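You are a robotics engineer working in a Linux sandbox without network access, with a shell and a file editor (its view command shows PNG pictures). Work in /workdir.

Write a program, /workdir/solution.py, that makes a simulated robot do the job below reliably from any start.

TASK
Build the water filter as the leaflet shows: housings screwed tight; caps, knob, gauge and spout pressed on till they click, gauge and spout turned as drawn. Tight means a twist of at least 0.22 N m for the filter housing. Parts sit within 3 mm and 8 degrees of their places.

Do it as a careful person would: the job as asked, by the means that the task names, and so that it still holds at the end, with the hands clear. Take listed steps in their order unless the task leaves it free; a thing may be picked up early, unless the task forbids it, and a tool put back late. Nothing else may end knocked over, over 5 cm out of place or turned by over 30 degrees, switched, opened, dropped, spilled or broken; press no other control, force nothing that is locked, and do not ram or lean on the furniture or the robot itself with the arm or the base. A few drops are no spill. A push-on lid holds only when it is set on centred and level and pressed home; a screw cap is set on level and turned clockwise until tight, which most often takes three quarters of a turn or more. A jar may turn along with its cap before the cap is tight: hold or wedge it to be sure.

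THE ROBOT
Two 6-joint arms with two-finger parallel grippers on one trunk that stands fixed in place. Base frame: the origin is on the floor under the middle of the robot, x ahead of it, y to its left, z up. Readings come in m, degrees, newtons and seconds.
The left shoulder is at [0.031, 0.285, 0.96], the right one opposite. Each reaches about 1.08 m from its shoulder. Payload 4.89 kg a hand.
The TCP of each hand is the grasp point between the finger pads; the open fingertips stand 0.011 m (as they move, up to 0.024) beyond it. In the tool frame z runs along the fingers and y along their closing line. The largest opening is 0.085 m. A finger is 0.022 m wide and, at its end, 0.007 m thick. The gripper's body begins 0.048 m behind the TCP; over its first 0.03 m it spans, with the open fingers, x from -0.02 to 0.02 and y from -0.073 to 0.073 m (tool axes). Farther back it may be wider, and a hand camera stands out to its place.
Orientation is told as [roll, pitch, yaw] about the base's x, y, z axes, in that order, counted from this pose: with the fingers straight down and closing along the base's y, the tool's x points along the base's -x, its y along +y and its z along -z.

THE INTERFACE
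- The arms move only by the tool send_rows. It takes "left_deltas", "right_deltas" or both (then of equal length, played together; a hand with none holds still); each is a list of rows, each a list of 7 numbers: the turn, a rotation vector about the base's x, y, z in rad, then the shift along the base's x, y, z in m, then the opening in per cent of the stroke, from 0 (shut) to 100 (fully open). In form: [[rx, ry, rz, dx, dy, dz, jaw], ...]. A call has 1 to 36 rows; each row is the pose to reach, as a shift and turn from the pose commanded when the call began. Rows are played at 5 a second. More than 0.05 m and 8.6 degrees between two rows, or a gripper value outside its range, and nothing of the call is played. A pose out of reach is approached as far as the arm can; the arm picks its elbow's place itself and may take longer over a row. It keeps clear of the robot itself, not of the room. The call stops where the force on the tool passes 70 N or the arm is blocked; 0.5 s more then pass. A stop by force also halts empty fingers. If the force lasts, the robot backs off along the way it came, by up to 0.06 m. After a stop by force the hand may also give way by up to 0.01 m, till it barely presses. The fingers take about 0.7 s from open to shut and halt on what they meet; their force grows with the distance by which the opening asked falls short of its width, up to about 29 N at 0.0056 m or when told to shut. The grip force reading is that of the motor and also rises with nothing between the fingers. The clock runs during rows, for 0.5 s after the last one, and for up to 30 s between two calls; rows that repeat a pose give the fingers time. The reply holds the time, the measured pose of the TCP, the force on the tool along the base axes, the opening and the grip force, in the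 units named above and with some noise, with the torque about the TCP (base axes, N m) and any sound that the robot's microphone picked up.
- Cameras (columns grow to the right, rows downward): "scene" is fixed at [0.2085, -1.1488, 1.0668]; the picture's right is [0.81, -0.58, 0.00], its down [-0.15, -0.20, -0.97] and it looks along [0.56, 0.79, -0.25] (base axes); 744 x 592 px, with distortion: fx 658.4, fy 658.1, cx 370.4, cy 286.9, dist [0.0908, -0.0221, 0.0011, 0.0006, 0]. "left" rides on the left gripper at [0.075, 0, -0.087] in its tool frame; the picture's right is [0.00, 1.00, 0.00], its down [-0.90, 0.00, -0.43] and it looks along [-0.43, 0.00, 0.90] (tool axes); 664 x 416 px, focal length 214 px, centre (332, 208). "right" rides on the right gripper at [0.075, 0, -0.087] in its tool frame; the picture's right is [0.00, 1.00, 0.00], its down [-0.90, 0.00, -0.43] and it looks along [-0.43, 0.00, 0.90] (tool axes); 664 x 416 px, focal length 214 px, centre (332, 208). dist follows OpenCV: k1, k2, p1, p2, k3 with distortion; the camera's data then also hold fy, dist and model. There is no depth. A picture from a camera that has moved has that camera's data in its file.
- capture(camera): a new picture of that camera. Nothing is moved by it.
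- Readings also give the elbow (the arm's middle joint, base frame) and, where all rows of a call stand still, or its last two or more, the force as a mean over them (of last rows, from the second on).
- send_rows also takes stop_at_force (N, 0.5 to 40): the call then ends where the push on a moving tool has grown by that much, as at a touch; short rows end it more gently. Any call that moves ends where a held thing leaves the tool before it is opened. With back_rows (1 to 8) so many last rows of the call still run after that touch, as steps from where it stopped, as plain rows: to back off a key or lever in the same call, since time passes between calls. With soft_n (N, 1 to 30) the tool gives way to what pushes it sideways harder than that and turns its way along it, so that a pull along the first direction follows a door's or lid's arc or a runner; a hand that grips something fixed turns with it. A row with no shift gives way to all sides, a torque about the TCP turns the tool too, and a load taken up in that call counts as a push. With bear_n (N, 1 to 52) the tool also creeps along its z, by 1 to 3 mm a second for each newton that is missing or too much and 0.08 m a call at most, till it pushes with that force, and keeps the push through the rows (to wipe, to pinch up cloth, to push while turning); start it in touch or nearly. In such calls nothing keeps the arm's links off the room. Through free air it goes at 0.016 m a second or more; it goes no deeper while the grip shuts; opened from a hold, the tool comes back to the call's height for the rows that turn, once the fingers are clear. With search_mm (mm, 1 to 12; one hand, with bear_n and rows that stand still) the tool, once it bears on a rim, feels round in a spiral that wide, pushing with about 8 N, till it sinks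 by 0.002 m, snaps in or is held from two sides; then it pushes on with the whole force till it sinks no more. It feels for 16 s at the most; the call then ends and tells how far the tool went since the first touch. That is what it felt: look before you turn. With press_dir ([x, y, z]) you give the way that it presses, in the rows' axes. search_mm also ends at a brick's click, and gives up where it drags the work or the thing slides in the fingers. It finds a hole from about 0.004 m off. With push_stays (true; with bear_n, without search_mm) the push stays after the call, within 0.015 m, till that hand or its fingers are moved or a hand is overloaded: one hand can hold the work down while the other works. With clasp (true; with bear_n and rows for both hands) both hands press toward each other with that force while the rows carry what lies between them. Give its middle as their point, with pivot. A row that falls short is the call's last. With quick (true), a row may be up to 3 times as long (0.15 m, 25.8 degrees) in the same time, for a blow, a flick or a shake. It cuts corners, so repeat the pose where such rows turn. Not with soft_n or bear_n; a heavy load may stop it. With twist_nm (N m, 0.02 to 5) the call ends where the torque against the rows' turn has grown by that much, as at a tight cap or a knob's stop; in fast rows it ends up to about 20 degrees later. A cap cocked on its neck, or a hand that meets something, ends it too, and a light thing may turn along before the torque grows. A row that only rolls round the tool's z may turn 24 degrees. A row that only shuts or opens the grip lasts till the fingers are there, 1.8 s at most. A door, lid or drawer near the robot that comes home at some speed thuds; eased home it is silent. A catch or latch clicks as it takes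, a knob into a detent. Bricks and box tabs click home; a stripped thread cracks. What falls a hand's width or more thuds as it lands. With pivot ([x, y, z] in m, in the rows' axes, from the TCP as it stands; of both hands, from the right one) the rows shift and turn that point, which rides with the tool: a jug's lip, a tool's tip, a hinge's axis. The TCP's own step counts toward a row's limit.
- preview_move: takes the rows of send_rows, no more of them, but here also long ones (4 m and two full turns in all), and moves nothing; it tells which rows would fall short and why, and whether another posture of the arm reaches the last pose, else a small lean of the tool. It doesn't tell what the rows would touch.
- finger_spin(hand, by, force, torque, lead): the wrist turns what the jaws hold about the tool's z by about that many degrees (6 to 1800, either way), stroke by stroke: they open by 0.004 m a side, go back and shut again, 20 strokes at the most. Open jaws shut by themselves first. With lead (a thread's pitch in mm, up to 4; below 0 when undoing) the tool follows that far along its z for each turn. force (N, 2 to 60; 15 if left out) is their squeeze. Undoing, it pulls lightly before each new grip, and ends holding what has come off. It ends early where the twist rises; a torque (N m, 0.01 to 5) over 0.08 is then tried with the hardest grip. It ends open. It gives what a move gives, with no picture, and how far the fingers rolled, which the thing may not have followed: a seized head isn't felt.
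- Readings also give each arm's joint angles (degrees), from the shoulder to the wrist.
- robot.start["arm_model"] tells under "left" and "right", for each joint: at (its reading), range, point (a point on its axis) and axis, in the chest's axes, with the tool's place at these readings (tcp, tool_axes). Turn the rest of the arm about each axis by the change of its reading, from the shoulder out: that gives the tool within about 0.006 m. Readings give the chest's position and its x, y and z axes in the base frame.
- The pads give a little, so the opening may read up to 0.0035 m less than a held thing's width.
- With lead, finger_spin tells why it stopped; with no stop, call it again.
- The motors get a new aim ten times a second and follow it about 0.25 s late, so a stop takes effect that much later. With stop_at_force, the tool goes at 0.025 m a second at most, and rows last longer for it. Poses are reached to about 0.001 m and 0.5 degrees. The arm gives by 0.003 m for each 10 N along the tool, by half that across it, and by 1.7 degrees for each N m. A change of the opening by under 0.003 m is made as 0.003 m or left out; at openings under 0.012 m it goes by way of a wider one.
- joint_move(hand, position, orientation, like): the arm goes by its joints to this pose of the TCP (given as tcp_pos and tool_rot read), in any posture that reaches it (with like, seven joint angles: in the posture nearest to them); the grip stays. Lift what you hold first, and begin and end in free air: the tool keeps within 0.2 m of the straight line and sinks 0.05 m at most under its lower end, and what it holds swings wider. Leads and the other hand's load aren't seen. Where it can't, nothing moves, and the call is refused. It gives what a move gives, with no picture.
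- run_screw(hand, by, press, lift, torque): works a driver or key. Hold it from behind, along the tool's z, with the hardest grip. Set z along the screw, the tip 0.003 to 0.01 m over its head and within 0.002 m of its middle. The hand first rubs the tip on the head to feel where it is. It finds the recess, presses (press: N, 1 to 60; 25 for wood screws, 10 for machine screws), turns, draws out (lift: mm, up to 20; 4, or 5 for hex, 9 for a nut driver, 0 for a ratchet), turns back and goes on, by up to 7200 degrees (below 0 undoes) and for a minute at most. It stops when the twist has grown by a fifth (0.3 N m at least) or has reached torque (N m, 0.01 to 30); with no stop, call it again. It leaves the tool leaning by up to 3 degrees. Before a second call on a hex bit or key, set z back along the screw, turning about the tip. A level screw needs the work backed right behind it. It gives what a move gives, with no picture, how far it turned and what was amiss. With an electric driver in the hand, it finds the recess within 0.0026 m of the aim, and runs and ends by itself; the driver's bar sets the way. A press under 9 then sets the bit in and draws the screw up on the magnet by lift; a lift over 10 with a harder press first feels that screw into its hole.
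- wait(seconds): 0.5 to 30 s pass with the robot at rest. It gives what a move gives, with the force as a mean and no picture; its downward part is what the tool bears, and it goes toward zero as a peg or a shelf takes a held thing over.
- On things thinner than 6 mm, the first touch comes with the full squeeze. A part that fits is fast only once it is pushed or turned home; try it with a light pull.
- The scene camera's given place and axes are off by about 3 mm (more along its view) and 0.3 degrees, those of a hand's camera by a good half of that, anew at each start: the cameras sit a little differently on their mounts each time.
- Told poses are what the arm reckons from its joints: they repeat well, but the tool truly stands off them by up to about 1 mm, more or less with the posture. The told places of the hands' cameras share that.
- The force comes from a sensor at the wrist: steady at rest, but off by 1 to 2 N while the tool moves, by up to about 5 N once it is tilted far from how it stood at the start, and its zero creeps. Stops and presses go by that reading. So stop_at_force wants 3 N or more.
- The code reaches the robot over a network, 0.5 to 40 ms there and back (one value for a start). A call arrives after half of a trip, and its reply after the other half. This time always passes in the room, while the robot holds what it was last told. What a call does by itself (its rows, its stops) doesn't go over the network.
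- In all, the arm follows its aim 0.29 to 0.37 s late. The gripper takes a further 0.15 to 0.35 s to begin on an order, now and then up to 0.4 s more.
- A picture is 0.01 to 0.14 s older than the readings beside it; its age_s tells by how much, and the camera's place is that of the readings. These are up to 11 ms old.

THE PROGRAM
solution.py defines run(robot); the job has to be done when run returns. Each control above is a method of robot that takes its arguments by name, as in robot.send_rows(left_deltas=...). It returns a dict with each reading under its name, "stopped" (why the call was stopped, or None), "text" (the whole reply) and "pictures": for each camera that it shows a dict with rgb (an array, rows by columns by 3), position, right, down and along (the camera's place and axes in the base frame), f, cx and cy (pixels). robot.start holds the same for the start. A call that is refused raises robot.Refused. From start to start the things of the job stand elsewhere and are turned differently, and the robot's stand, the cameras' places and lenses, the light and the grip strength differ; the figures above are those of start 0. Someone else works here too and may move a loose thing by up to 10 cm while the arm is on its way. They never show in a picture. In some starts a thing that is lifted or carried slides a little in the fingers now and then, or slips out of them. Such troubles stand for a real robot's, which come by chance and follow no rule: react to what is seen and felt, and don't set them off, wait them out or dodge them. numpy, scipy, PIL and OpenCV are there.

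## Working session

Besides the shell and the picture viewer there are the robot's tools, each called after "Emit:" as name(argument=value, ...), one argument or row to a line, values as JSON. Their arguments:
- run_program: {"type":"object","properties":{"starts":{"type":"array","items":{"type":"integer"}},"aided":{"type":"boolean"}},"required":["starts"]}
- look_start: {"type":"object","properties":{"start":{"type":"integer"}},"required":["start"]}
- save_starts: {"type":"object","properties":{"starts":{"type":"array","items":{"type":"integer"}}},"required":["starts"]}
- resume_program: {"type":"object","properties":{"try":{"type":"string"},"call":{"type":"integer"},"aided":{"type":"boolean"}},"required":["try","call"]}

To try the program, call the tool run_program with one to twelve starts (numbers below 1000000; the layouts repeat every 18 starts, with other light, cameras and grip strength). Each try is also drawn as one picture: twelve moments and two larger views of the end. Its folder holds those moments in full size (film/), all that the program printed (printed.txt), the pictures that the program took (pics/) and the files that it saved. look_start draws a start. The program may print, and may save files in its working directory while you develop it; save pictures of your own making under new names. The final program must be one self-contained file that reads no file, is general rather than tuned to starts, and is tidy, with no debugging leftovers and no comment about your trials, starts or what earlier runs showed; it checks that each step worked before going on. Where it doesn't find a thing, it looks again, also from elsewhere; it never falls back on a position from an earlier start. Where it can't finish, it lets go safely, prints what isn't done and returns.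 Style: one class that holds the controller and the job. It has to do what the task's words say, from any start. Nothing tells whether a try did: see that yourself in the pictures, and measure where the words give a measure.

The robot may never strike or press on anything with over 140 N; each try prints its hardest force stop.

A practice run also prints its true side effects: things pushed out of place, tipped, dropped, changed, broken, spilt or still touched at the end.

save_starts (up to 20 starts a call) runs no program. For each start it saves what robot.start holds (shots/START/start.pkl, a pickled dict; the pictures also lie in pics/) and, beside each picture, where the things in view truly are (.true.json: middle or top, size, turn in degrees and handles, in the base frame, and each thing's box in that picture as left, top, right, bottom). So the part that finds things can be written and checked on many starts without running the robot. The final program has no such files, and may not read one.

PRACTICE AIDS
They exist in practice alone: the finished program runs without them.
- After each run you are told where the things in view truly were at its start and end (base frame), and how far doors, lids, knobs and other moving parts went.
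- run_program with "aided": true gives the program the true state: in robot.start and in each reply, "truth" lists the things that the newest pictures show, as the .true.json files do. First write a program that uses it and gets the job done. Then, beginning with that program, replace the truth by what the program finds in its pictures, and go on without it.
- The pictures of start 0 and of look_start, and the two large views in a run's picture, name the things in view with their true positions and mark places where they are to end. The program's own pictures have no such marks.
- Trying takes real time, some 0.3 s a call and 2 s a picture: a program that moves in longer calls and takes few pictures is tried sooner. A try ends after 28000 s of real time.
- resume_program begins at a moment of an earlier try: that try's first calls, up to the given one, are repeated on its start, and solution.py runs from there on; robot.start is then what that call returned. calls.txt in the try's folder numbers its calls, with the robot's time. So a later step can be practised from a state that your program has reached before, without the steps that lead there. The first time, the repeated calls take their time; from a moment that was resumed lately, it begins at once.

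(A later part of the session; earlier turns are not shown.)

```bash
cd /workdir && sed -n 1,400p src/c_class.py
```

```text
class FilterBuilder:
    """The controller and the job.

    One hand works at a time. A part is 'loose', 'started' on its thread, 'placed' or, once that has been seen,
    'done'. A setback that can be made good is raised as a RuntimeError, and a lost thing as a LookupError.
    """

    def __init__(self, robot):
        self.robot = robot
        self.reply = robot.start
        self.hand = 'left'
        self.opening = STROKE
        self.held = None
        self.clicked = False
        self.idle_force = 0.0
        self.mounts = {}
        self.base = None
        self.ground = np.full(MAP.shape[:2], DECK)
        self.back = np.inf
        self.homes = []
        self.rails = []
        self.liked_yaw = 0
        self.parts = [Record(name=name, kind=kind, colour=colour, socket=socket, pose=None, grip=None, doubts=[],
                             seat=pose([*place, height - TABLE], yaw=yaw), lost_at=None, state='loose')
                      for name, kind, colour, socket, place, height, yaw in STEPS]

    def log(self, *words):  #D
        with open('log.txt', 'a') as f:  #D
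            print('%6.1f %5.0f' % (self.reply.get('time', 0), time.process_time()), *words, file=f)  #D
  #D
    def note(self, tag, part, score, matrix, view=None, shapes=None):  #D
        centre = middle(part.kind, matrix) if part else apply(matrix, [0, 0, 0.026])  #D
        truth = [t for t in self.truth or [] if norm(np.array(t['centre']) - centre) < 0.04 and  #D
                 (part.name.strip(' 123').split()[-1] if part else 'base') in t['name']]  #D
        told = ''  #D
        if truth:  #D
            t = min(truth, key=lambda t: norm(np.array(t['centre']) - centre))  #D
            told = 'err %s yaw %.0f tilt %s' % (np.round(1000 * (centre - t['centre']), 1), t['yaw'], t['tilt'])  #D
        self.log('  ', tag, '%.2f' % score, np.round(1000 * centre, 1), 'tilt %.1f yaw %.1f' % (tilt(matrix), heading(matrix)), told)  #D
        if view is not None:  #D
            image = cv2.resize((255 * (view.rgb[..., ::-1] / 255.0) ** 0.6).astype(np.uint8), None, fx=3, fy=3, interpolation=cv2.INTER_CUBIC)  #D
            for shape in shapes or [placed(part.kind.shape, matrix)]:  #D
                pixels, _, seen = outline(view, shape)  #D
                for x, y in np.clip(pixels[seen] * 3 + 1, -999, 9999).round().astype(int).tolist():  #D
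                    cv2.circle(image, (x, y), 1, (0, 255, 0), -1)  #D
            x, y = np.clip(project(view, centre) * 3, [250, 250], [1742, 998]).astype(int)  #D
            cv2.imwrite('d_%06.1f_%s_%s.jpg' % (self.reply.get('time', 0), part.name.replace(' ', ''), tag), image[y - 250:y + 250, x - 250:x + 250])  #D
  #D
    def tell(self, part, start, goal, best):  #D
        kind = part.kind  #D
        self.log('   plan', best.hand, 'cost %.1f' % best.cost, 'lean %.0f' % (180 - tilt(best.grip)), 'yaw %.0f -> %.0f' % (heading(start @ best.grip), heading(goal @ best.spin @ best.grip)), (1000 * best.grip[:3, 3]).round(1), 'gaps %.0f %.0f' % (1000 * self.gap(hand_boxes(kind.to_grip), (start @ best.grip)[None], part)[0], 1000 * self.gap(hand_boxes(kind.to_free), (goal @ best.spin @ best.grip)[None], part)[0]))  #D
  #D
    # The job

    def build(self):
        try:
            self.get_bearings()
            for part in self.parts:
                self.install(part)
        except (RuntimeError, LookupError, self.robot.Refused) as trouble:
            print(f'Stopped: {trouble}.')
            self.log('STOPPED', trouble)  #D
        try:
            self.get_free()
            self.park()
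        except (RuntimeError, self.robot.Refused) as trouble:
            print(f'The {self.hand} hand could not be parked: {trouble}.')
        left = [part.name for part in self.parts if part.state != 'done']
        print('Not done: ' + ', '.join(left) + '.' if left else 'The water filter is built.')
        self.log('END', left)  #D

    def install(self, part):
        """Works on a part till it is seen in its place; later tries turn the hand other ways."""
        for yaw in 2 * (0, 0, 0, 50, -50, 90, -90):
            self.log('==', part.name)  #D
            self.liked_yaw = yaw
            try:
                if part.state == 'loose':
                    self.fetch(part)
                if part.state == 'started':
                    self.screw(part)
                if part.state == 'placed':
                    self.confirm(part)
                    return
            except RuntimeError as setback:
                print(f'{part.name}: {setback}.')
                self.log('SETBACK', setback)  #D
                self.get_free()
        raise RuntimeError(f'the {part.name} could not be fitted')

    def fetch(self, part):
        """Takes a loose part to its socket or, if that can't be done in one go, a step nearer to it."""
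        view = self.inspect(part)
        plan = self.plan(part, part.pose, self.entry_pose(part), direct=True)
        if plan:
            self.tell(part, part.pose, self.entry_pose(part), plan)  #D
            self.pick(part, plan, view)
            self.insert(part, plan)
        else:
            self.rearrange(part, view)

    def entry_pose(self, part):
        """Where the hand takes a part: a housing to the top of the thread, a seal over the rim of its neck."""
        return raised(self.base @ part.seat, {'screw': THREAD_TRAVEL, 'drop': 0.021}.get(part.kind.finish, 0))

    def is_seated(self, part, views):
        kind, seat = part.kind, self.base @ part.seat
        sway = 1 if kind is SPOUT else 3
        spread = [2, 2, 1, sway, sway, 4 if kind.period else 0]
        score, found = align(views, kind.shape, seat, pose(middle(kind, seat)), spread, (4, 3, 2, 1.5))
        if kind is GAUGE:
            found = read_dial(views, found)
        self.note('confirm', part, score, found, views[-1])  #D
        local = inv(seat) @ found
        askew = abs(wrap(heading(local), kind.period)) if kind.period else 0
        return score > kind.least - 0.13 and norm(local[:3, 3]) < 0.0025 and max(tilt(local), askew) < 6

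    def pick(self, part, plan, view):
        kind, before = part.kind, part.pose
        self.use(plan.hand)
        lift = self.lift_over(part, before @ plan.grip)
        self.travel(raised(before @ plan.grip, lift), kind.to_grip)
        close = self.look()
        if not self.sight(part, [view, close]) or match([close], placed(kind.shape, part.pose))[0] < kind.least / 2:
            raise RuntimeError('it is no longer where it was')
        if apart(before, part.pose)[1] > 15:
            raise RuntimeError('it lies otherwise than it seemed')
        tool = part.pose @ plan.grip
        self.move(raised(tool, lift - 0.008))
        self.idle_force = self.reading('force')[2]
        self.move(tool, step=0.006, stop_at_force=6)
        if self.tool()[2, 3] - tool[2, 3] > 0.002:
            raise RuntimeError('the fingers met something on the way down')
        self.ease()
        self.squeeze(part)
        part.grip = inv(part.pose) @ self.tool()
        self.move(raised(tool, kind.entry + HOVER if self.on_base(part.pose[:3, 3]) else 0.025), step=0.015)

    def insert(self, part, plan):
        kind = part.kind
        for _ in range(3):
            goal = self.line_up(part, lambda: self.entry_pose(part) @ plan.spin, kind.entry, on_base=True)
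            if self.push_home(part, goal):
                break
            self.move(raised(goal @ part.grip, kind.entry + HOVER), step=0.015)
        else:
            raise RuntimeError('it does not go home')
        if kind.finish == 'screw':
            part.pose, part.state = goal, 'started'
        else:
            part.pose, part.state = self.base @ part.seat, 'placed'
            self.release()
            self.withdraw(part)

    def push_home(self, part, goal):
        """Lowers the held part into its socket, feels for the way in if need be, and presses till it clicks."""
        finish, tool = part.kind.finish, goal @ part.grip

        def short():
            return self.tool()[2, 3] - tool[2, 3]

        self.clicked = False
        self.move(raised(tool, -0.009 if finish == 'drop' else -0.004), step=0.005, stop_at_force=5)
        self.log('   lowered: short %.1f' % (1000 * short()), self.reading('force'))  #D
        if finish != 'drop' and short() > (0.006 if finish == 'press' else 0.002):
            self.bear(10, search_mm=4)
            self.log('   searched: short %.1f' % (1000 * short()), self.reading('force'))  #D
        if finish != 'press':
            return short() < 0.002
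        for force in (18, 26, 34):
            if not self.clicked and short() < 0.006:
                self.bear(force)
                self.log('   pressed', force, 'short %.1f' % (1000 * short()), self.reading('force'), self.clicked)  #D
        return self.clicked

    def confirm(self, part):
        """Checks in a picture, and if in doubt in a second one, that the part sits in its place."""
        for again in (False, True):
            if again and part.kind is SEAL:
                self.push_down(part)
            views = [self.look_at(part, -35) if again else self.look()]
            if self.is_seated(part, views) or self.is_seated(part, views + [self.look_at(part, 35)]):
                part.state = 'done'
                return
        part.state = 'loose'
        raise RuntimeError('it is not seen in its place')

    def push_down(self, part):
        """Pushes a seal that hangs on its neck down, with a finger on either side of the neck."""
        opening = 0.0495
        for yaw in (0, 90):
            grips = [pose(yaw=yaw + turn) @ tool_pose(0.0055 * UP, pitch=lean) @ pose(-fingertip(opening) * UP)
                     for lean in (0, -8, 8, -16, 16) for turn in (0, 180)]
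            tools = part.pose @ np.array(grips)
            for hand in sorted(SIDES, key=lambda hand: hand != self.hand):
                free = np.isfinite(self.costs(hand, part, tools, opening, lift=0.04))
                if free.any():
                    self.use(hand)
                    self.travel(raised(tools[free.argmax()], 0.04), opening)
                    self.move(tools[free.argmax()], step=0.005, stop_at_force=8)
                    self.log('   pushed down', (1000 * (self.tool() - tools[free.argmax()])[2, 3]).round(1))  #D
                    self.move(raised(self.tool(), 0.04), step=0.02)
                    break

    def rearrange(self, part, view):
        """Sets a part down elsewhere, a step nearer to a pose from which it can be fitted."""
        kind, seat, spots = part.kind, self.entry_pose(part), self.free_spots(part)
        choices = []
        for lean in (lean for lean in kind.rests if lean < tilt(part.pose) + 45 and not choices):
            yaws = (90, -90, 50, -50, 130, -130) if lean % 180 else (heading(seat),)
            for spot, yaw in product(spots, yaws):
                rest = pose(spot) @ resting(kind, pose(pitch=lean, yaw=yaw))
                plan = self.plan(part, part.pose, rest)
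                then = plan and (plan if lean == 180 else self.plan(part, rest, pose(spot) if lean else seat, not lean))
                if then:
                    choices.append((plan.cost + then.cost + 3 * apart(rest, part.pose)[0], plan, rest))
        if not choices:
            raise RuntimeError('there is no way to grip it')
        _, plan, rest = min(choices, key=lambda choice: choice[0])
        self.log('   rearrange', round(tilt(rest)), rest[:3, 3].round(3), round(heading(rest)), len(choices))  #D
        self.tell(part, part.pose, rest, plan)  #D
        self.pick(part, plan, view)
        self.set_down(part, rest @ plan.spin)

    def set_down(self, part, goal):
        entry = part.kind.entry if part.kind is SPOUT else 0.005
        self.line_up(part, lambda: goal, entry, on_base=False)
        self.move(raised(goal @ part.grip, -0.01), step=0.003, stop_at_force=3.5)
        part.pose = self.tool() @ inv(part.grip)
        self.release()
        self.withdraw(part)

    def put_aside(self, part):
        """Puts a held part back where it stood or, if that was no good place, upright on a free spot."""
        goals = np.array([part.pose] + [pose(spot) @ spin for spot in self.free_spots(part) for spin in SPINS])
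        costs = self.costs(self.hand, part, goals @ part.grip, part.kind.to_free, lift=0.03)
        costs[0] += 9 if self.on_base(part.pose[:3, 3]) or tilt(part.pose) > 5 else -2
        self.set_down(part, goals[costs.argmin()])

    def get_free(self):
        """Puts aside what the hand holds, or else lets go of it, and lifts the hand clear."""
        part = self.held
        if part and part.state == 'loose':
            try:
                self.put_aside(part)
            except RuntimeError:
                if self.held:
                    self.move(raised(self.tool(), -0.17), step=0.006, stop_at_force=4)
                    part.pose, part.lost_at = None, self.tool()[:3, 3]
        self.release()
        if self.tool()[2, 3] < 0.89:
            self.move(self.within_reach(raised(self.tool(), 0.9 - self.tool()[2, 3])), step=0.025)

    def lose(self, part):
        """Notes that the held part is gone; one that fell over its socket is first looked for there."""
        self.held = None
        if part.state == 'loose':
            seat = self.base @ part.seat
            part.pose, part.lost_at = None, middle(part.kind, self.tool() @ inv(part.grip))
            if norm((part.lost_at - seat[:3, 3])[:2]) < 0.012:
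                falls_home = part.kind.finish in ('set', 'drop')
                part.pose, part.state = (seat, 'placed') if falls_home else (self.entry_pose(part), 'loose')

    # Screwing

    def screw(self, part):
        """Turns a housing clockwise, stroke by stroke, till it bears the twist that is asked."""
        hand, start = self.plan_strokes(part)
        turned, snug, slack = 0.0, False, 0.0
        for _ in range(20):
            if not self.held:
                self.grip_again(part, hand, start)
                slack = self.reading('wrist_torque')[2]
                self.squeeze(part)
            axis = pose(part.pose[:3, 3])
            if snug and self.tighten(axis, slack):
                part.pose, part.state = self.base @ part.seat, 'placed'
                self.release()
                self.withdraw(part)
                return
            arc = axis @ np.array([pose(yaw=-5 * n) for n in range(1, 34)]) @ inv(axis) @ self.tool()
            arc = arc[:np.argmin([*np.isfinite(self.costs(self.hand, part, arc, HOUSING.to_free)), False])]
            if len(arc) > 2:
                before = heading(self.tool())
                snug = bool(self.play(arc, bear_n=4, press_dir=[0, 0, -1], twist_nm=0.15))
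                turned = wrap(before - heading(self.tool()) - 90) + 90
                self.log('   stroke', self.hand, round(turned), snug, self.reading('tcp_pos'), self.reading('force'), self.reading('wrist_torque'))  #D
                part.pose[2, 3] = max(part.pose[2, 3] - THREAD_PITCH * turned / 360, TABLE + part.seat[2, 3])
            self.release()
        raise RuntimeError('it does not get tight')

    def grip_again(self, part, hand, grip):
        """Brings the open fingers round a housing, at the start of a stroke."""
        part.pose = pose(part.pose[:3, 3]) @ pose(yaw=heading(self.base))
        tool = part.pose @ grip
        if hand == self.hand and apart(tool, self.tool())[0] < 0.012 and abs(tilt(tool) - tilt(self.tool())) < 3:
            self.move(tool)
        else:
            self.withdraw(part)
            self.use(hand)
            self.travel(raised(tool, self.lift_over(part, tool)), HOUSING.to_grip)
            self.sight_base(self.look())
            part.pose[:2, 3] = self.entry_pose(part)[:2, 3]
            self.move(part.pose @ grip, step=0.006, stop_at_force=6)

    def tighten(self, axis, slack):
        for _ in range(14):
            self.play([axis @ pose(yaw=-2) @ inv(axis) @ self.tool()])
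            self.log('   tighten %.3f' % (self.reading('wrist_torque')[2] - slack), self.reply.get('heard'))  #D
            if abs(self.reading('wrist_torque')[2] - slack) >= TIGHT:
                return True
        return False

    def plan_strokes(self, part):
        """The hand, and its first grip, that can turn the housing farthest with the least lean."""
        choices = []
        for hand, lean in product(SIDES, (0, -8, -16, -24)):
            grips = SPINS @ grip_on(HOUSING, lean)
            seat = self.base @ part.seat
            free = np.isfinite(self.costs(hand, part, seat @ grips, HOUSING.to_grip, lift=0.05))
            for first, grip in enumerate(grips):
                length = np.argmin([*free[first - np.arange(18)], False])
                worth = length + lean / 4 + 3 * (hand == self.hand) - abs(wrap(heading(seat @ grip) - 80)) / 360
                if length > 3:
                    choices.append((worth, hand, grip))
        if not choices:
            raise RuntimeError('no hand can turn it')
        return max(choices, key=lambda choice: choice[0])[1:]

    # Planning

    def base_shape(self):
        """The edges that show on the base as it is now: its open sockets and the parts on it."""
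        done = [part for part in self.parts if part.state == 'done']
        housed = [part.seat[0, 3] for part in done if part.kind is HOUSING]
        shapes = [placed(part.socket, pose([*part.seat[:2, 3], 0])) for part in self.parts
                  if part.socket is not None and part.state != 'done']
        shapes += [placed(part.kind.shape, part.seat) for part in done
                   if not (part.kind is CARTRIDGE or part.kind is RING) or part.seat[0, 3] not in housed]
        return np.vstack(shapes)

    def on_base(self, points, margin=0.0):
        return (abs(apply(inv(self.base), points)[..., :2]) < DECK_HALF + margin).all(-1)

    def obstacles(self, but=None):
        """Points on all that stands on the table; the space under the spout's arch counts as taken."""
        bodies = [np.zeros((0, 3)), *self.rails]
        for part in self.parts:
            if part.socket is not None and self.base is not None:
                bodies.append(apply(self.base, hull_of(part.socket) + [*part.seat[:2, 3], 0]))
            if part.pose is not None and part is not but and part is not self.held:
                bodies.append(apply(part.pose, part.kind.hull))
                if part.kind is SPOUT:
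                    bodies += [bodies[-1][::3] - drop * UP for drop in (0.03, 0.06, 0.09)]
        return np.vstack(bodies)

    def ground_at(self, points):
        cells = np.clip(((points[..., :2] - MAP[0, 0]) / CELL).round().astype(int), 0, np.array(MAP.shape[:2]) - 1)
        return self.ground[cells[..., 0], cells[..., 1]]

    def headroom(self, boxes, frames):
        """How far the boxes stay over the ground and before the things at the back of the table."""
        points = corners(boxes).reshape(-1, 3) @ frames[:, :3, :3].transpose(0, 2, 1) + frames[:, None, :3, 3]
        before = self.back + 0.5 * (points[..., 2] - TABLE) - points[..., 0]
        return np.minimum(points[..., 2] - self.ground_at(points), before).min(1)

    def gap(self, boxes, frames, but=None):
        """How far the boxes stay from the parts and the sockets."""
        points = self.obstacles(but)
        swept = corners(boxes).reshape(-1, 3) @ frames[:, :3, :3].transpose(0, 2, 1) + frames[:, None, :3, 3]
        near = ((points > swept.min((0, 1)) - 0.03) & (points < swept.max((0, 1)) + 0.03)).all(1)
        return distance_to_boxes(points[near], boxes, frames)

    def costs(self, hand, part, tools, opening, lift=0.0):
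        """How awkward each tool pose is for gripping or freeing a part; infinite where it can't be."""
        opened, shut = hand_boxes(opening), hand_boxes(part.kind.width)
        fine = reachable(hand, tools) & reachable(hand, raised(tools, lift)) & (abs(tools[:, 2, 1]) < 0.3)
        fine &= self.headroom(np.vstack([opened[:2], shut[:2]]), tools) > part.kind.graze
        fine &= self.headroom(opened[2:], tools) > 0.008
        gaps = np.zeros(len(tools))
        if fine.any():
            gaps[fine] = self.gap(opened, tools[fine], but=part)
        costs = 300 * np.maximum(0.012 - gaps, 0) + abs(heading(tools) - self.liked_yaw) / 150
        costs += 10 * abs(tools[:, 2, 1])
        return np.where(gaps > 0.002, costs, np.inf)

    def plan(self, part, start, goal, direct=False):
        """The best hand and grip to take a part from a start to a goal, and how it is then turned there.

        A direct plan leads into the part's socket, for which the hand may only lean a little.
        """
        kind = part.kind
        options = []
        for hand, lean, back, aside in product(SIDES, range(-180, 180, 5), (0, 2, 4, 6, 8), (0, 5, -5)):
            slant = max(abs(abs(lean) - tilt(matrix)) for matrix in (start, goal))
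            depth = kind.depth - back / 1000
            reach = kind.pinch - depth * np.cos(np.radians(lean)) - 0.011 * abs(np.sin(np.radians(lean)))
            if slant < (31 if direct else 58) and depth > kind.least_depth and reach >= kind.floor:
                effort = slant / 10 + back / 2 + 1000 * max(min(kind.depth, 0.001) - depth, 0) + abs(aside) / 3
                effort += (hand != self.hand) / 2
```

```bash
cd /workdir && sed -n 400,790p src/c_class.py
```

```text
                effort += (hand != self.hand) / 2
                options.append((effort, hand, grip_on(kind, lean, back / 1000, aside / 1000)))
        sides = np.arange(0, 36, kind.faces // 10)
        alike = np.arange(0, 36, kind.period // 10 or 1)
        ends = (sides[:, None] + alike) % 36
        over = kind.entry + HOVER + 0.02
        lift = max(kind.height - kind.pinch + 0.04, goal[2, 3] + over - start[2, 3])
        best = Record(cost=np.inf)
        for effort, hand, grip in sorted(options, key=lambda option: option[0]):
            if effort >= best.cost:
                break
            grips = SPINS @ grip
            picks = self.costs(hand, part, start @ grips[sides], kind.to_grip, lift)
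            if effort + picks.min() >= best.cost:
                continue
            places = self.costs(hand, part, goal @ grips, kind.to_free, over)
            totals = effort + picks[:, None] + places[ends]
            side, turn = np.unravel_index(totals.argmin(), totals.shape)
            if totals.min() < best.cost:
                best = Record(cost=totals.min(), hand=hand, grip=grips[sides[side]], spin=SPINS[alike[turn]])
        return best if best.cost < np.inf else None

    def free_spots(self, part):
        """A few level places among the parts' first places, far from everything and near this part."""
        spots = np.dstack([MAP, self.ground])[::4, ::4].reshape(-1, 3)
        border = cv2.convexHull(np.float32(self.homes))
        spots = spots[[cv2.pointPolygonTest(border, (x, y), False) > 0 for x, y, _ in spots.tolist()]]
        around = self.ground_at(spots[:, None] + np.vstack([ring_of(0.015, 0), ring_of(0.035, 0, 16)]))
        spots = spots[(around == spots[:, 2:]).all(1) & (spots[:, 2] <= BOARD)]
        room = np.array([norm(self.obstacles(part)[:, :2] - spot[:2], axis=1).min() for spot in spots])
        worth = np.minimum(room, 0.11) - 0.08 * norm(spots - part.pose[:3, 3], axis=1)
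        chosen = []
        for index in np.argsort(-worth):
            if room[index] > 0.035 and all(norm(spots[index] - other) > 0.07 for other in chosen):
                chosen.append(spots[index])
        return chosen[:6]

    def lift_over(self, part, tool):
        """How far a tool that grips the part has to rise till its fingers are well over it."""
        tips = apply(tool, corners(hand_boxes(part.kind.width)[:2]))
        return apply(part.pose, part.kind.hull)[:, 2].max() + 0.02 - tips[..., 2].min()

    def within_reach(self, tool, span=0.8):
        """The pose, drawn toward the shoulder as far as is needed to reach it."""
        inward = np.array([0.06, 0.42 * SIDES[self.hand], tool[2, 3]]) - tool[:3, 3]
        tools = np.array([pose(share * inward) @ tool for share in np.arange(0, 0.4, 0.005)])
        return tools[np.argmax(reachable(self.hand, tools, span, 180))]

    # Seeing

    def look(self):
        shot = self.robot.capture(camera=self.hand)
        self.truth = shot.get('truth')  #D
        __import__('pickle').dump(dict(tool=self.tool(), width=self.reading('gripper_width'), hand=self.hand, mounts=self.mounts, base=self.base, truth=self.truth, back=self.back, homes=self.homes, rails=self.rails, held=self.held and self.held.name, parts=[{k: v for k, v in vars(p).items() if k not in ('kind', 'socket')} for p in self.parts]), open('k_%06.1f.pkl' % self.reply.get('time', 0), 'wb'))  #D
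        view = make_view(shot['pictures'][self.hand], self.tool(), self.reading('gripper_width'))
        view.hand = self.hand
        return remounted(view, self.mounts.get(self.hand, np.zeros(6)))

    def look_at(self, part, yaw):
        points = apply(part.pose, part.kind.hull)
        place = np.array([*points.mean(0)[:2], points[:, 2].max() + 0.05])
        if abs(place[1] - self.base[1, 3]) > 0.19:
            self.use('left' if place[1] > self.base[1, 3] else 'right')
        for lift in np.arange(0, 0.2, 0.015):
            tool = self.within_reach(tool_pose(place + lift * UP, pitch=-10, yaw=yaw) @ pose([0.01, 0, 0]))
            if self.gap(hand_boxes(STROKE), tool[None])[0] > 0.02:
                break
        self.travel(tool, STROKE)
        return self.look()

    def look_round(self, yaw, place=None):
        """Pictures of the whole table, after three from over a place if one is given."""
        views = []
        for turn in (-70, 0, 70) if place is not None else ():
            self.travel(self.within_reach(tool_pose([*place[:2], 0.9], yaw=np.clip(yaw + turn, -100, 100))), STROKE)
            views.append(self.look())
        for hand in sorted(SIDES, key=lambda hand: hand != self.hand):
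            self.use(hand)
            for x, y in SURVEY[hand]:
                self.travel(self.within_reach(tool_pose([x, y, 0.912], pitch=-10 * (yaw == 0), yaw=yaw)), STROKE)
                views.append(self.look())
        return views

    def get_bearings(self):
        """Finds the base, measures on it how the hand cameras sit, maps the table and finds the parts."""
        for yaw in (0, 50, -50):
            views = self.look_round(yaw)
            if self.find_base(views):
                break
        else:
            raise LookupError('the base was not found')
        for hand in sorted(SIDES, key=lambda hand: hand != self.hand):
            self.calibrate(hand)
        views = [remounted(view, self.mounts[view.hand]) for view in views]
        self.map_table(views)
        self.find_parts(views)
        found = [part for part in self.parts if part.pose is not None]
        self.homes = [part.pose[:2, 3] for part in found] + [self.base[:2, 3]]
        self.back = max(x for x, _ in self.homes) + 0.065
        self.find_rails(views)
        np.save('ground.npy', self.ground)  #D

    def find_base(self, views):
        """Takes each likely neck for each of the three in turn, and tries the base at all yaws about it."""
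        cells = np.dstack([MAP, np.full(MAP.shape[:2], TABLE)]).reshape(-1, 3)
        necks = [found[:3, 3] for _, found in search(views, NECK, 'grey', 0, cells, 10)]
        if not necks:
            return False
        shape = self.base_shape()
        starts = [pose(yaw=yaw) @ pose([-u, -v, 0]) for yaw in range(0, 360, 2) for u, v in NECKS]
        start = scan(views, shape[::2], starts, np.array(necks))
        score, base = align(views, shape, start, start, [3, 3, 0, 0, 0, 2], (4, 3, 2, 1.5))
        self.note('base', None, score, base)  #D
        if score > 0.3:
            self.base = base
        return score > 0.3

    def calibrate(self, hand):
        self.use(hand)
        place = apply(self.base, [-0.05 - 0.08 * SIDES[hand], -0.035, 0.145])
        views = []
        for yaw in np.array([-80, 0, 80]) - 25 * SIDES[hand]:
            self.travel(self.within_reach(tool_pose(place, yaw=yaw)), STROKE)
            views.append(self.look())
        shape = self.base_shape()

        def model(values):
            moved = placed(shape, nudged(self.base, values[:6], self.base))
            return [(remounted(view, values[6:]), moved) for view in views]

        values = fit(model, [3, 3, 0, 0, 0, 3, 3, 3, 4, 0.3, 0.3, 0.3], (8, 6, 5, 4, 3, 2, 1.5, 1.5))
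        self.base, self.mounts[hand] = nudged(self.base, values[:6], self.base), values[6:]
        self.note('calibrate %s' % values.round(1), None, np.mean([match([v], s) for v, s in model(values * np.repeat([0, 1], 6))]), self.base)  #D

    def map_table(self, views):
        """Maps the height of the ground: the table, the base's deck and the wooden boards."""
        cells = np.dstack([MAP, np.full(MAP.shape[:2], BOARD)])
        wood = share(views, 'wood', np.zeros((1, 3)), cells.reshape(-1, 3)).reshape(MAP.shape[:2]) > 0.2
        wood = cv2.morphologyEx(np.uint8(wood & ~self.on_base(cells)), cv2.MORPH_OPEN, np.ones((5, 5)))
        boards = np.zeros_like(wood)
        for border in cv2.findContours(wood, cv2.RETR_EXTERNAL, cv2.CHAIN_APPROX_SIMPLE)[0]:
            rectangle = cv2.minAreaRect(border)
            if min(rectangle[1]) * CELL > 0.12:
                cv2.fillConvexPoly(boards, cv2.boxPoints(rectangle).round().astype(np.int32), 1)
        self.ground = np.where(self.on_base(cells), DECK, np.where(boards, BOARD, TABLE))

    def find_rails(self, views):
        """Finds which way the pairs of rails run on which seals lie."""
        places = [part.pose[:3, 3] for part in self.parts
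                  if part.kind is SEAL and part.pose is not None and abs(part.pose[2, 3] - RAILS) < 0.004]
        choices = [[placed(RAIL_PAIR, pose(place, yaw=yaw)) for place in places] for yaw in range(180)]
        pairs = max(choices, key=lambda pairs: sum(match(views, pair)[0] for pair in pairs))
        self.rails = [pair[:, :3] for pair in pairs]

    def is_seen(self, part, views, score, found):
        return score > part.kind.least and share(views, part.colour, apply(found, part.kind.spots))[0] > 0.4

    def find_parts(self, views):
        """Keeps the loose parts that are still seen where they were, and searches for the others."""
        loose = [part for part in self.parts if part.state == 'loose']
        for part in loose:
            if part.pose is not None and not self.is_seen(part, views, *align_resting(views, part.kind, part.pose)):
                part.pose = None
        order = ['red', 'yellow', 'teal', 'blue', 'black', 'white', 'grey', 'busy']
        for part in sorted(loose, key=lambda part: (order.index(part.colour), -part.kind.width)):
            alike = [other for other in loose if other.pose is None and other.kind is part.kind
                     and other.colour == part.colour]
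            if alike and alike[0] is part:
                found = self.search_for(part, views, len(alike))
                for other, (score, place) in zip(alike, sorted(found, key=lambda entry: -entry[1][1, 3])):
                    other.pose = place
                    self.note('found ' + other.name, other, score, place)  #D

    def search_for(self, part, views, count):
        """The best few matches and poses for this kind of part, away from all that is known to be something else."""
        kind, fallen = part.kind, part.lost_at is not None
        known = [(middle(other.kind, other.pose), other.kind.width / 2 + other.kind.offset)
                 for other in self.parts if other.pose is not None]
        known += [((self.base @ other.seat)[:3, 3], 0.008) for other in self.parts if other.socket is not None]
        free = MAP[..., 0] < self.back if self.homes else apply(inv(self.base), np.dstack([MAP, self.ground]))[..., 1] < 0.15
        for at, size in known:
            free &= norm(MAP - at[:2], axis=2) > size
        cells = []
        for level in (TABLE, BOARD, DECK, *([RAILS] if kind is SEAL else [])):
            layer = np.uint8(self.ground == (BOARD if level == RAILS else level))
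            flat = MAP[free & (cv2.dilate(layer, np.ones((3, 3)), iterations=int(kind.width / 2 / CELL + 1 + kind.offset / CELL)) > 0)]
            cells.append(np.c_[flat, np.full(len(flat), level)])
        found = []
        for lean in (*kind.rests, 15, 30, 45, 60, 75):
            for score, place in search(views, kind, part.colour, lean, np.vstack(cells), count + 5):
                if kind.least - 0.2 < score and (score < kind.least + 0.05 or lean):
                    score, place = settle(views, kind, place)
                doubts = sum(norm(place[:3, 3] - spot) < 0.012 for spot in part.doubts)
                found.append((score - 0.15 * doubts - 0.03 * (lean > 0) - 0.05 * (lean not in kind.rests), place))
            chosen, taken = [], list(known)
            for score, place in sorted(found, key=lambda entry: -entry[0]):
                centre, radius = middle(kind, place), kind.width / 2 + kind.offset
                if score > kind.least - 0.1 and all(norm((centre - at)[:2]) > max(radius, size) for at, size in taken):
                    chosen.append((score, place))
                    taken.append((centre, radius))
            if len(chosen) >= count and chosen[count - 1][0] > kind.least and (lean == kind.rests[-1] or not fallen):
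                break
        self.log('   search', part.name, np.round([score for score, _ in chosen[count - 1:count + 1]], 2))  #D
        return chosen[:count]

    def inspect(self, part):
        """Looks at a loose part from close by, and finds it anew if it is not there."""
        for yaw in (0, 0, 50, -50, 90, -90):
            if part.pose is None:
                self.find_parts(self.look_round(yaw, part.lost_at))
            if part.pose is not None:
                view = self.look_at(part, yaw / 2)
                if self.sight(part, [view]):
                    return view
                part.doubts.append(part.pose[:3, 3])
                part.pose, part.lost_at = None, part.pose[:3, 3] if part.lost_at is None else part.lost_at
        raise LookupError(f'the {part.name} was not found')

    def sight(self, part, views):
        """Whether the views show a loose part near its pose; if so, the pose is brought up to date."""
        kind = part.kind
        score, found = settle(views, kind, part.pose)
        if kind.finish == 'press' and kind is not SPOUT and abs(tilt(found) - 90) > 60:
            score, found = right_way_up(views, kind, score, found)
        self.note('sight%d' % len(views), part, score, found, views[-1])  #D
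        if not self.is_seen(part, views, score + 0.05, found):
            return False
        part.pose = read_dial(views, found) if kind is GAUGE and tilt(found) < 70 else found
        return True

    def sight_base(self, view):
        if self.held:
            view = hidden(view, [apply(self.tool() @ inv(self.held.grip), self.held.kind.hull)])
        score, base = align([view], self.base_shape(), self.base, self.base, [2, 2, 0, 0, 0, 0.5], (4, 3, 2, 1.5))
        self.note('base %s' % (1000 * (base - self.base)[:2, 3]).round(1), None, score, base)  #D
        if score < 0.2:
            raise RuntimeError('the base is not where it was')
        self.base = base

    def sight_held(self, view):
        """Measures how the part lies between the fingers, where it may have slid or swung."""
        part, tool = self.held, self.tool()
        kind, guess = part.kind, tool @ inv(part.grip)
        pinch = tool @ pose([0, 0, fingertip(kind.width) - kind.depth])
        spread = [1.5, 0.4, 1.5, 0.5, 2, 3 if kind.period and kind.faces == 10 else 0]
        score, found = align([view], kind.shape, guess, pinch, spread)
        slides = np.array(list(product(np.arange(-8, 8.1), [0], np.arange(-4, 20.1)))) @ tool[:3, :3].T / 1000
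        for swings, margin in (([0], 0.08), (range(-30, 31, 3), 0.18)):
            starts = [nudged(guess, [0, 0, 0, 0, swing, 0], pinch) for swing in swings]
            other, slid = align([view], kind.shape, scan([view], kind.shape, starts, slides, 3), pinch, spread)
            if other > score + margin:
                self.log('   slid: %.2f against %.2f' % (other, score))  #D
                score, found = other, slid
        if kind is GAUGE and tilt(found) < 20:
            found = read_dial([view], found)
        self.note('held', part, score, found, view, [placed(kind.shape, found), placed(self.base_shape(), self.base)])  #D
        self.log('      in hand', (1000 * (inv(tool) @ (found - guess))[:3, 3]).round(1), '%.1f deg' % apart(found, guess)[1])  #D
        if score > 0.25:
            part.grip = inv(found) @ tool

    def line_up(self, part, goal, entry, on_base):
        """Carries the held part over a goal (a function that gives it) and corrects its place by sight."""
        height = entry + HOVER
        self.travel(raised(goal() @ part.grip, height))
        for _ in range(3):
            view = self.look()
            self.sight_held(view)
            if on_base:
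                self.sight_base(view)
            tool = raised(goal() @ part.grip, height)
            distance, angle = apart(tool, self.tool())
            if angle > 3 and not np.isfinite(self.costs(self.hand, part, (goal() @ part.grip)[None], part.kind.to_free)[0]):
                raise RuntimeError('it has slid too far in the fingers')
            self.move(tool, step=0.01)
            if distance < 0.002 and angle < 2:
                break
        self.idle_force = self.reading('force')[2]
        return goal()

    # Moving

    def reading(self, name):
        return self.reply[f'{self.hand}_{name}']

    def tool(self):
        return tool_pose(self.reading('tcp_pos'), *self.reading('tool_rot'))

    def play(self, tools, **options):
        """Plays tool poses as one call and tells why it was stopped, if it was."""
        now = self.tool()
        rows = [[*Rotation.from_matrix(tool[:3, :3] @ now[:3, :3].T).as_rotvec().tolist(),
                 *(tool - now)[:3, 3].tolist(), 100 * self.opening / STROKE] for tool in tools]
        self.reply = self.robot.send_rows(**{f'{self.hand}_deltas': rows}, **options)
        self.clicked |= any(sound in str(self.reply.get('heard')) for sound in ('snap', 'click'))
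        stopped, part = self.reply['stopped'], self.held
        if self.reply.get('heard') or stopped: self.log('   *', self.reply.get('heard'), str(stopped)[:70])  #D
        if part and ('left the tool' in str(stopped) or self.reading('gripper_width') < 0.6 * part.kind.width):
            self.lose(part)
            raise RuntimeError('it slipped out of the fingers')
        return stopped

    def move(self, tool, step=0.045, **options):
        """Goes straight to a tool pose, easing in and out."""
        now = self.tool()
        (halfway,), angle = between(self.hand, now, tool, [0.5])
        if angle > 165:
            self.move(halfway)
            return self.move(tool)
        count = int(np.clip(1.5 * max(apart(now, tool)[0] / step, angle / 8) + 1, 1, 35))
        times = np.minimum(np.arange(1, count + 2) / count, 1)
        stopped = self.play(between(self.hand, now, tool, times ** 2 * (3 - 2 * times))[0], **options)
        distance, angle = apart(self.tool(), tool)
        if not options and (stopped or distance > 0.008 or angle > 3):
            self.log('   off by', distance, angle, self.reply['text'][:300])  #D
            raise RuntimeError('the arm was held up on its way')

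    def travel(self, tool, opening=None):
        """Goes to a tool pose by the lowest clear way: up, across and down."""
        now, part = self.tool(), self.held
        opening = self.opening if opening is None else opening
        boxes = hand_boxes(part.kind.width) if part else np.vstack([hand_boxes(self.opening), hand_boxes(opening)[:6]])
        shares = np.linspace(0, 1, int(apart(now, tool)[0] / 0.012 + apart(now, tool)[1] / 8) + 2)
        for height in min(now[2, 3], tool[2, 3]) + np.arange(0, 0.3, 0.012):
            start, end = (self.within_reach(raised(matrix, height - matrix[2, 3]), 0.812) if height > matrix[2, 3]
                          else matrix for matrix in (now, tool))
            way = between(self.hand, start, end, shares)[0]
            bodies = [(boxes, way)]
            if part:
                bodies.append((np.array([[part.kind.hull.min(0), part.kind.hull.max(0)]]), way @ inv(part.grip)))
            if all(min(self.headroom(*body).min(), self.gap(*body).min()) > 0.0115 for body in bodies):
                break
        if not reachable(self.hand, way, span=0.815, twist=165).all():
            self.log('SETB way', start.round(2), end.round(2), np.round(arm_posture(self.hand, way[::4]), 2))  #D
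            raise RuntimeError('there is no clear way for the arm')
        if start[2, 3] > now[2, 3]:
            self.move(start, step=0.03)
        self.opening = opening
        self.move(end)
        if end[2, 3] > tool[2, 3]:
            self.move(tool, step=0.025)

    def bear(self, force, **options):
        self.play([self.tool()] * 8, bear_n=force, press_dir=[0, 0, -1], **options)

    def squeeze(self, part):
        self.idle_force = self.reading('force')[2]
        self.opening = 0.0
        self.play([self.tool()] * 2)
        self.log('   width', self.reading('gripper_width'), self.reading('force'))  #D
        if abs(self.reading('gripper_width') - part.kind.width) > 0.0045:
            self.opening = part.kind.to_grip
            self.play([self.tool()] * 2)
            raise RuntimeError('the fingers did not close on it')
        self.held = part

    def ease(self):
        """Lifts the hand till it hardly presses any more."""
        for _ in range(3):
            push = self.reading('force')[2] - self.idle_force
            if push > 2.5:
                self.play([raised(self.tool(), (push - 0.5) / STIFFNESS)] * 2)

    def release(self):
        if self.held:
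            self.ease()
            self.opening, self.held = self.held.kind.to_free, None
            self.play([self.tool()] * 2)

    def withdraw(self, part):
        self.move(raised(self.tool(), max(self.lift_over(part, self.tool()), 0.01)), step=0.02)

    def park(self):
        self.travel(tool_pose([0.45, 0.48 * SIDES[self.hand], 1.0]), STROKE)

    def use(self, hand):
        if hand != self.hand:
            self.park()
            self.hand = hand


def run(robot):
    FilterBuilder(robot).build()
```

```bash
cd /workdir && cat build.py ed.py H.py t8.py dry.py t14.py; ls runs
```

```text
import glob,sys
s=''.join(open(f).read() for f in sorted(glob.glob('/workdir/src/*.py')))
if 'final' in sys.argv: s=''.join(l for l in s.splitlines(True) if not l.rstrip().endswith('#D'))
for a in sys.argv[1:]:
    if a.startswith('{'): s=s.replace('TEST = {}','TEST = '+a)
compile(s,'solution.py','exec');open('/workdir/solution.py','w').write(s);print(len(s.splitlines()),'lines')
import re
def sub(f,a,b,n=1):
    f='/workdir/src/'+{'a':'a_head.py','b':'b_vision.py','c':'c_class.py'}[f];s=open(f).read()
    assert s.count(a)>=1,('missing',a[:70]);assert n==0 or s.count(a)==n,('count',s.count(a),a[:70])
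    open(f,'w').write(s.replace(a,b))
def func(f,name,new):
    f='/workdir/src/'+{'a':'a_head.py','b':'b_vision.py','c':'c_class.py'}[f];L=open(f).read().split('\n')
    i=[k for k,l in enumerate(L) if re.match(r'(    )?def %s\('%name,l)];assert len(i)==1,(name,i);i=i[0]
    ind=len(L[i])-len(L[i].lstrip());j=i+1
    while j<len(L) and (not L[j].strip() or L[j].strip()=='#D' or len(L[j])-len(L[j].lstrip())>ind): j+=1
    while not L[j-1].strip() or L[j-1].strip()=='#D': j-=1
    L[i:j]=new.strip('\n').split('\n') if new else [];open(f,'w').write('\n'.join(L))
import glob,pickle,sys,os
os.environ.setdefault('OMP_NUM_THREADS','1')
for f in sorted(glob.glob('/workdir/src/*.py')): exec(compile(open(f).read(),f,'exec'))
from mont import mont,ld
np.set_printoptions(precision=2,suppress=True,linewidth=170)
RUNS=sorted(glob.glob('/workdir/runs/015_*'),key=lambda r:int(r.split('start')[1]))
M=ld('/workdir/mounts.pkl')
CAM=np.eye(4);CAM[:3,:3]=np.array([[0,1,0],[-.90096,0,-.43389],[-.43389,0,.90096]]).T;CAM[:3,3]=[.075,0,-.087]
def toolof(p):
    C=np.eye(4);C[:3,:3]=np.array([p['right'],p['down'],p['along']]).T;C[:3,3]=p['position'];return C@inv(CAM)
def V(r,n,h=None):
    p=ld(f'{r}/{n}.pkl');v=make_view(p,toolof(p),.085)
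    return remounted(v,M[r[9:]][h]) if h else v
def tr(r,name): return [t for t in ld(r+'/truth.pkl') if name in t['name']]
def draw(v,shapes,scale=4,pad=10):
    im=cv2.resize(cv2.cvtColor((255*(v.rgb/255.)**.6).astype(np.uint8),cv2.COLOR_RGB2BGR),None,fx=scale,fy=scale,interpolation=cv2.INTER_CUBIC);A=[]
    for S in shapes:
        q,t,s=outline(v,S);A.append(q)
        for a in q[s]: cv2.circle(im,tuple(np.clip(np.round((a+.5)*scale-.5),-9999,9999).astype(int).tolist()),1,(0,255,0),-1)
    if pad is None: return im
    Q=np.vstack(A);lo=np.clip(Q.min(0)-pad,0,None).astype(int)*scale;hi=(Q.max(0)+pad).astype(int)*scale
    return im[lo[1]:hi[1],lo[0]:hi[0]]
import json
def mounts_of(r):
    L=[np.array(l.split('[')[1].split(']')[0].split(),float)[6:] for l in open(r+'/log.txt') if 'calibrate' in l]
    return {'right':L[0],'left':L[1]}
def PV(r,t,w=.085):
    """view of run r taken at about time t"""
    ts=[float(l.split()[1]) for l in open(r+'/calls.txt') if 'capture' in l];k=int(np.argmin(abs(np.array(ts)-t)))
    f=sorted((x for x in glob.glob(r+'/pics/*.png') if '/000_' not in x),key=lambda x:int(x.split('/')[-1].split('_')[0]))[k];p=json.load(open(f[:-3]+'json'));p['rgb']=cv2.imread(f)[...,::-1].copy()
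    h='left' if 'left' in f.split('/')[-1] else 'right';T=toolof(p);v=remounted(make_view(p,T,w),mounts_of(r)[h]);v.tool=T;v.hand=h;return v
def crop(v,shapes,c,half=32,scale=6,gamma=.6):
    im=cv2.resize(cv2.cvtColor((255*(v.rgb/255.)**gamma).astype(np.uint8),cv2.COLOR_RGB2BGR),None,fx=scale,fy=scale,interpolation=cv2.INTER_CUBIC)
    for S in shapes:
        q,t,s=outline(v,S)
        for a in q[s]: cv2.circle(im,tuple(np.clip(np.round((a+.5)*scale-.5),-9999,9999).astype(int).tolist()),1,(0,255,0),-1)
    x,y=(np.clip(project(v,np.array(c)),half,[664-half,416-half])*scale).astype(int);return im[y-half*scale:y+half*scale,x-half*scale:x+half*scale]
def KV(r,t):
    """state and view of run r (name like 019_start0) at time t"""
    r='/workdir/runs/'+r;fs=glob.glob(r+'/k_*.pkl');f=min(fs,key=lambda f:abs(float(f.split('k_')[-1][:-4])-t))
    k=ld(f);v=PV(r,float(f.split('k_')[-1][:-4]),k['width']);return k,v
def times(r,part,tag):
    return [float(f.split('d_')[-1].split('_')[0]) for f in sorted(glob.glob(f'/workdir/runs/{r}/d_*_{part}_{tag}*.jpg'))]
def BLD(r,k):
    B=FilterBuilder(Record(start={}));B.log=lambda *a:print(*a);B.truth=k['truth']
    for p,q in zip(B.parts,k['parts']): vars(p).update(q)
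    for n in ('base','back','homes','rails','hand','mounts'): setattr(B,n,k[n])
    B.ground=np.load(f'/workdir/runs/{r}/ground.npy');return B
from H import *
class Fake: start={'time':0}
def mk(r):
    B=FilterBuilder(Fake());B.truth=ld(r+'/truth.pkl');L=[];B.log=lambda *a:L.append(' '.join(map(str,a)));B.L=L
    vs=[]
    for n in ['sl%d'%k for k in range(4)]+['sr%d'%k for k in range(5)]: v=V(r,n);v.hand=n[1];vs.append(v)
    t0=time.time();B.find_base(vs);t1=time.time()
    vs=[remounted(v,M[r[9:]][v.hand]) for v in vs];B.base=align(vs,B.base_shape(),B.base,B.base,[3,3,0,0,0,2])[1]
    B.map_table(vs);B.find_parts(vs);B.t=(t1-t0,time.time()-t1)
    return B,vs
if __name__=='__main__':
  ims=[]
  for r in RUNS[int(sys.argv[1])::2]:
    B,vs=mk(r);print(r[-7:],np.round(B.t),B.L[0])
    print('   ',' | '.join(l.replace('search','').strip() for l in B.L if 'search' in l and ('hous' in l or 'grid' in l or 'spout' in l) or 'board' in l))
    for l in B.L:
        if 'found' in l and 'err' in l and abs(np.array(l.split('err [')[1].split(']')[0].split(),float)).max()>2.5: print(l)
    pickle.dump((B.base,B.ground,[p.pose for p in B.parts]),open(r+'/found.pkl','wb'))
from H import *
class Fake:
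    class Refused(Exception): pass
    def __init__(s):
        s.T={'left':tool_pose([.53,.18,1.02]),'right':tool_pose([.5,-.25,1.06])};s.w={'left':.085,'right':.085};s.t=0;s.n=0;s.turn=0;s.tq=0;s.start=s.rep()
    def rep(s,stopped=None,heard=None):
        d=dict(time=s.t,stopped=stopped,heard=heard,text='')
        for h,T in s.T.items():
            d.update({h+'_tcp_pos':T[:3,3].copy(),h+'_tool_rot':Rotation.from_matrix(T[:3,:3]*[-1,1,-1]).as_euler('xyz',degrees=True),h+'_force':[0,0,0],h+'_wrist_torque':[0,0,s.tq],h+'_gripper_width':s.w[h]})
        return d
    def send_rows(s,**k):
        h='left' if 'left_deltas' in k else 'right';R=np.array(k[h+'_deltas']);assert 1<=len(R)<=36;T0=s.T[h];prev=T0;st=None
        for r in R:
            T=T0.copy();T[:3,:3]=Rotation.from_rotvec(r[:3]).as_matrix()@T0[:3,:3];T[:3,3]+=r[3:6];d,a=apart(T,prev);assert d<.0499 and a<8.59,(d,a);prev=T;s.t+=.2
            assert reachable(h,T,.817,170),('unreach',h,T[:3,3])
            if 'twist_nm' in k:
                s.turn+=5
                if s.turn>1085: st='twist';s.turn=-1;break
        if s.turn==-1 and len(R)==1: s.tq+=.1
        if R[0,6]>0 and s.tq>0: s.tq=0;s.turn=0
        s.T[h]=prev;s.t+=.5;s.n+=1;s.w[h]=R[-1,6]/100*.085 or s.part.kind.width
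        return s.rep(st,'snap' if k.get('bear_n',0)>15 else None)
def dry(r,verbose=False,mod=None):
    F=Fake();B=FilterBuilder(F);L=[];B.log=lambda *a:L.append(' '.join(map(str,a)))
    B.base,B.ground,P=ld(r+'/found.pkl')
    for p,T in zip(B.parts,P): p.pose=T
    B.homes=[T[:2,3] for T in P]+[B.base[:2,3]];B.back=max(x for x,_ in B.homes)+.065
    import H;H.match=getattr(H,'match0',H.match);B.find_rails([V(r,'sr%d'%k,'r') for k in range(5)])
    if mod: mod(B)
    v=V(r,'cr0');B.look=lambda:v;B.truth=None;os.chdir('/workdir/tmpd')
    import H
    H.fit0=getattr(H,'fit0',H.fit);H.match0=getattr(H,'match0',H.match)
    H.fit=lambda model,spread,reaches:(model(np.zeros(len(spread))),np.zeros(len(spread)))[1]
    H.match=lambda views,shape,shifts=None:np.full(1 if shifts is None else len(shifts),.7)
    H.share=lambda views,c,s,shifts=None:np.ones(1)
    H.settle=lambda views,kind,guess:(.7,guess);H.read_dial=lambda v,g:g;H.right_way_up=lambda v,k,s,f:(s,f)
    B.park();out=[];t0=time.time()
    for p in B.parts:
        F.part=p;L.clear()
        try: B.install(p)
        except RuntimeError as e: out.append('FAIL %s %s %s'%(p.name,e,L[-3:]));p.pose=B.base@p.seat;p.state='done';B.held=None;continue
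        pl=[l for l in L if 'plan' in l or 'SETB' in l or 'rearr' in l];ns=sum('stroke' in l for l in L)
        if verbose: print(p.name,*pl,ns or '',sep=' |')
        last=pl[-1].split()
        out.append('%s%s'%(last[1][0].upper(),last[5])+('*%d'%len(pl) if len(pl)>1 else '')+('/%d'%ns if ns else '')+('!%s(%s,%s)'%(last[3],last[-2],last[-1]) if float(last[3])>3.5 else ''))
    print(r[-7:],'%.0fs %d calls cpu %.0f:'%(F.t,F.n,time.time()-t0),' '.join(out),flush=True)
if __name__=='__main__':
    for r in RUNS[int(sys.argv[1])::int(sys.argv[2])]: dry(r,len(sys.argv)>3)
from H import *
import time
ims=[]
def T(r,ts,kind,c):
    vs=[KV(r,t)[1] if r>'019' else PV('runs/'+r,t) for t in ts];t0=time.time()
    sc,P=identify(vs,kind,np.array(c),TABLE if c[2]<.745 else DECK)
    print(r,'%.2f'%sc,middle(kind,P)*1000,'tilt %.0f yaw %.0f low %.1f'%(tilt(P),heading(P),1000*lowest(kind,P)),'%.1fs'%(time.time()-t0),[(round(float(s),2),round(float(m),2),round(tilt(p))) for s,p,m in sorted(FITS,key=lambda e:-e[0])][:9])
    ims.append(np.hstack([crop(v,[placed(kind.shape,P)],middle(kind,P),50,3) for v in vs]))
T('019_start16',(1389.2,1394,1401),CAP,(.844,-.616,.72))
T('019_start16',(1137.3,1154.5,1161.8),CAP,(.798,-.534,.72))
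T('019_start16',(1208.3,1222.1,1225.4),CAP,(.802,-.534,.72))
T('019_start7',(1285.1,1288.9,1292.8),GRID,(.693,-.081,.76))
ts=sorted(float(f.split('k_')[-1][:-4]) for f in glob.glob('runs/019_start9/k_*'));ts=[t for t in ts if t>90][:3]
T('019_start9',ts,SEAL,(.662,-.058,.74))
print(KV('019_start9',ts[0])[0]['parts'][0]['lost_at'])
r='019_start16';ts=sorted(float(f.split('k_')[-1][:-4]) for f in glob.glob(f'runs/{r}/k_*'));ts=[t for t in ts if t>1811][:3]
T(r,ts,SPOUT,(.765,-.385,.72))
cv2.imwrite('m.png',np.vstack([np.hstack(ims[i:i+2]) for i in range(0,len(ims),2)]))
002_start15
003_start0
004_start0
005_start12
005_start9
006_start0
007_start0
008_start0
009_start0
010_start0
011_start0
012_start0
014_start0
014_start18
014_start36
015_start1
015_start15
015_start16
015_start17
015_start18
015_start2
015_start3
015_start4
015_start5
015_start6
015_start7
015_start8
016_start0
016_start1
016_start11
016_start13
016_start15
016_start16
016_start17
016_start2
016_start3
016_start5
016_start7
016_start9
017_start0
017_start15
018_start0
018_start15
018_start16
018_start2
019_start0
019_start1
019_start11
019_start13
019_start15
019_start16
019_start17
019_start2
019_start3
019_start5
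019_start7
019_start9
```

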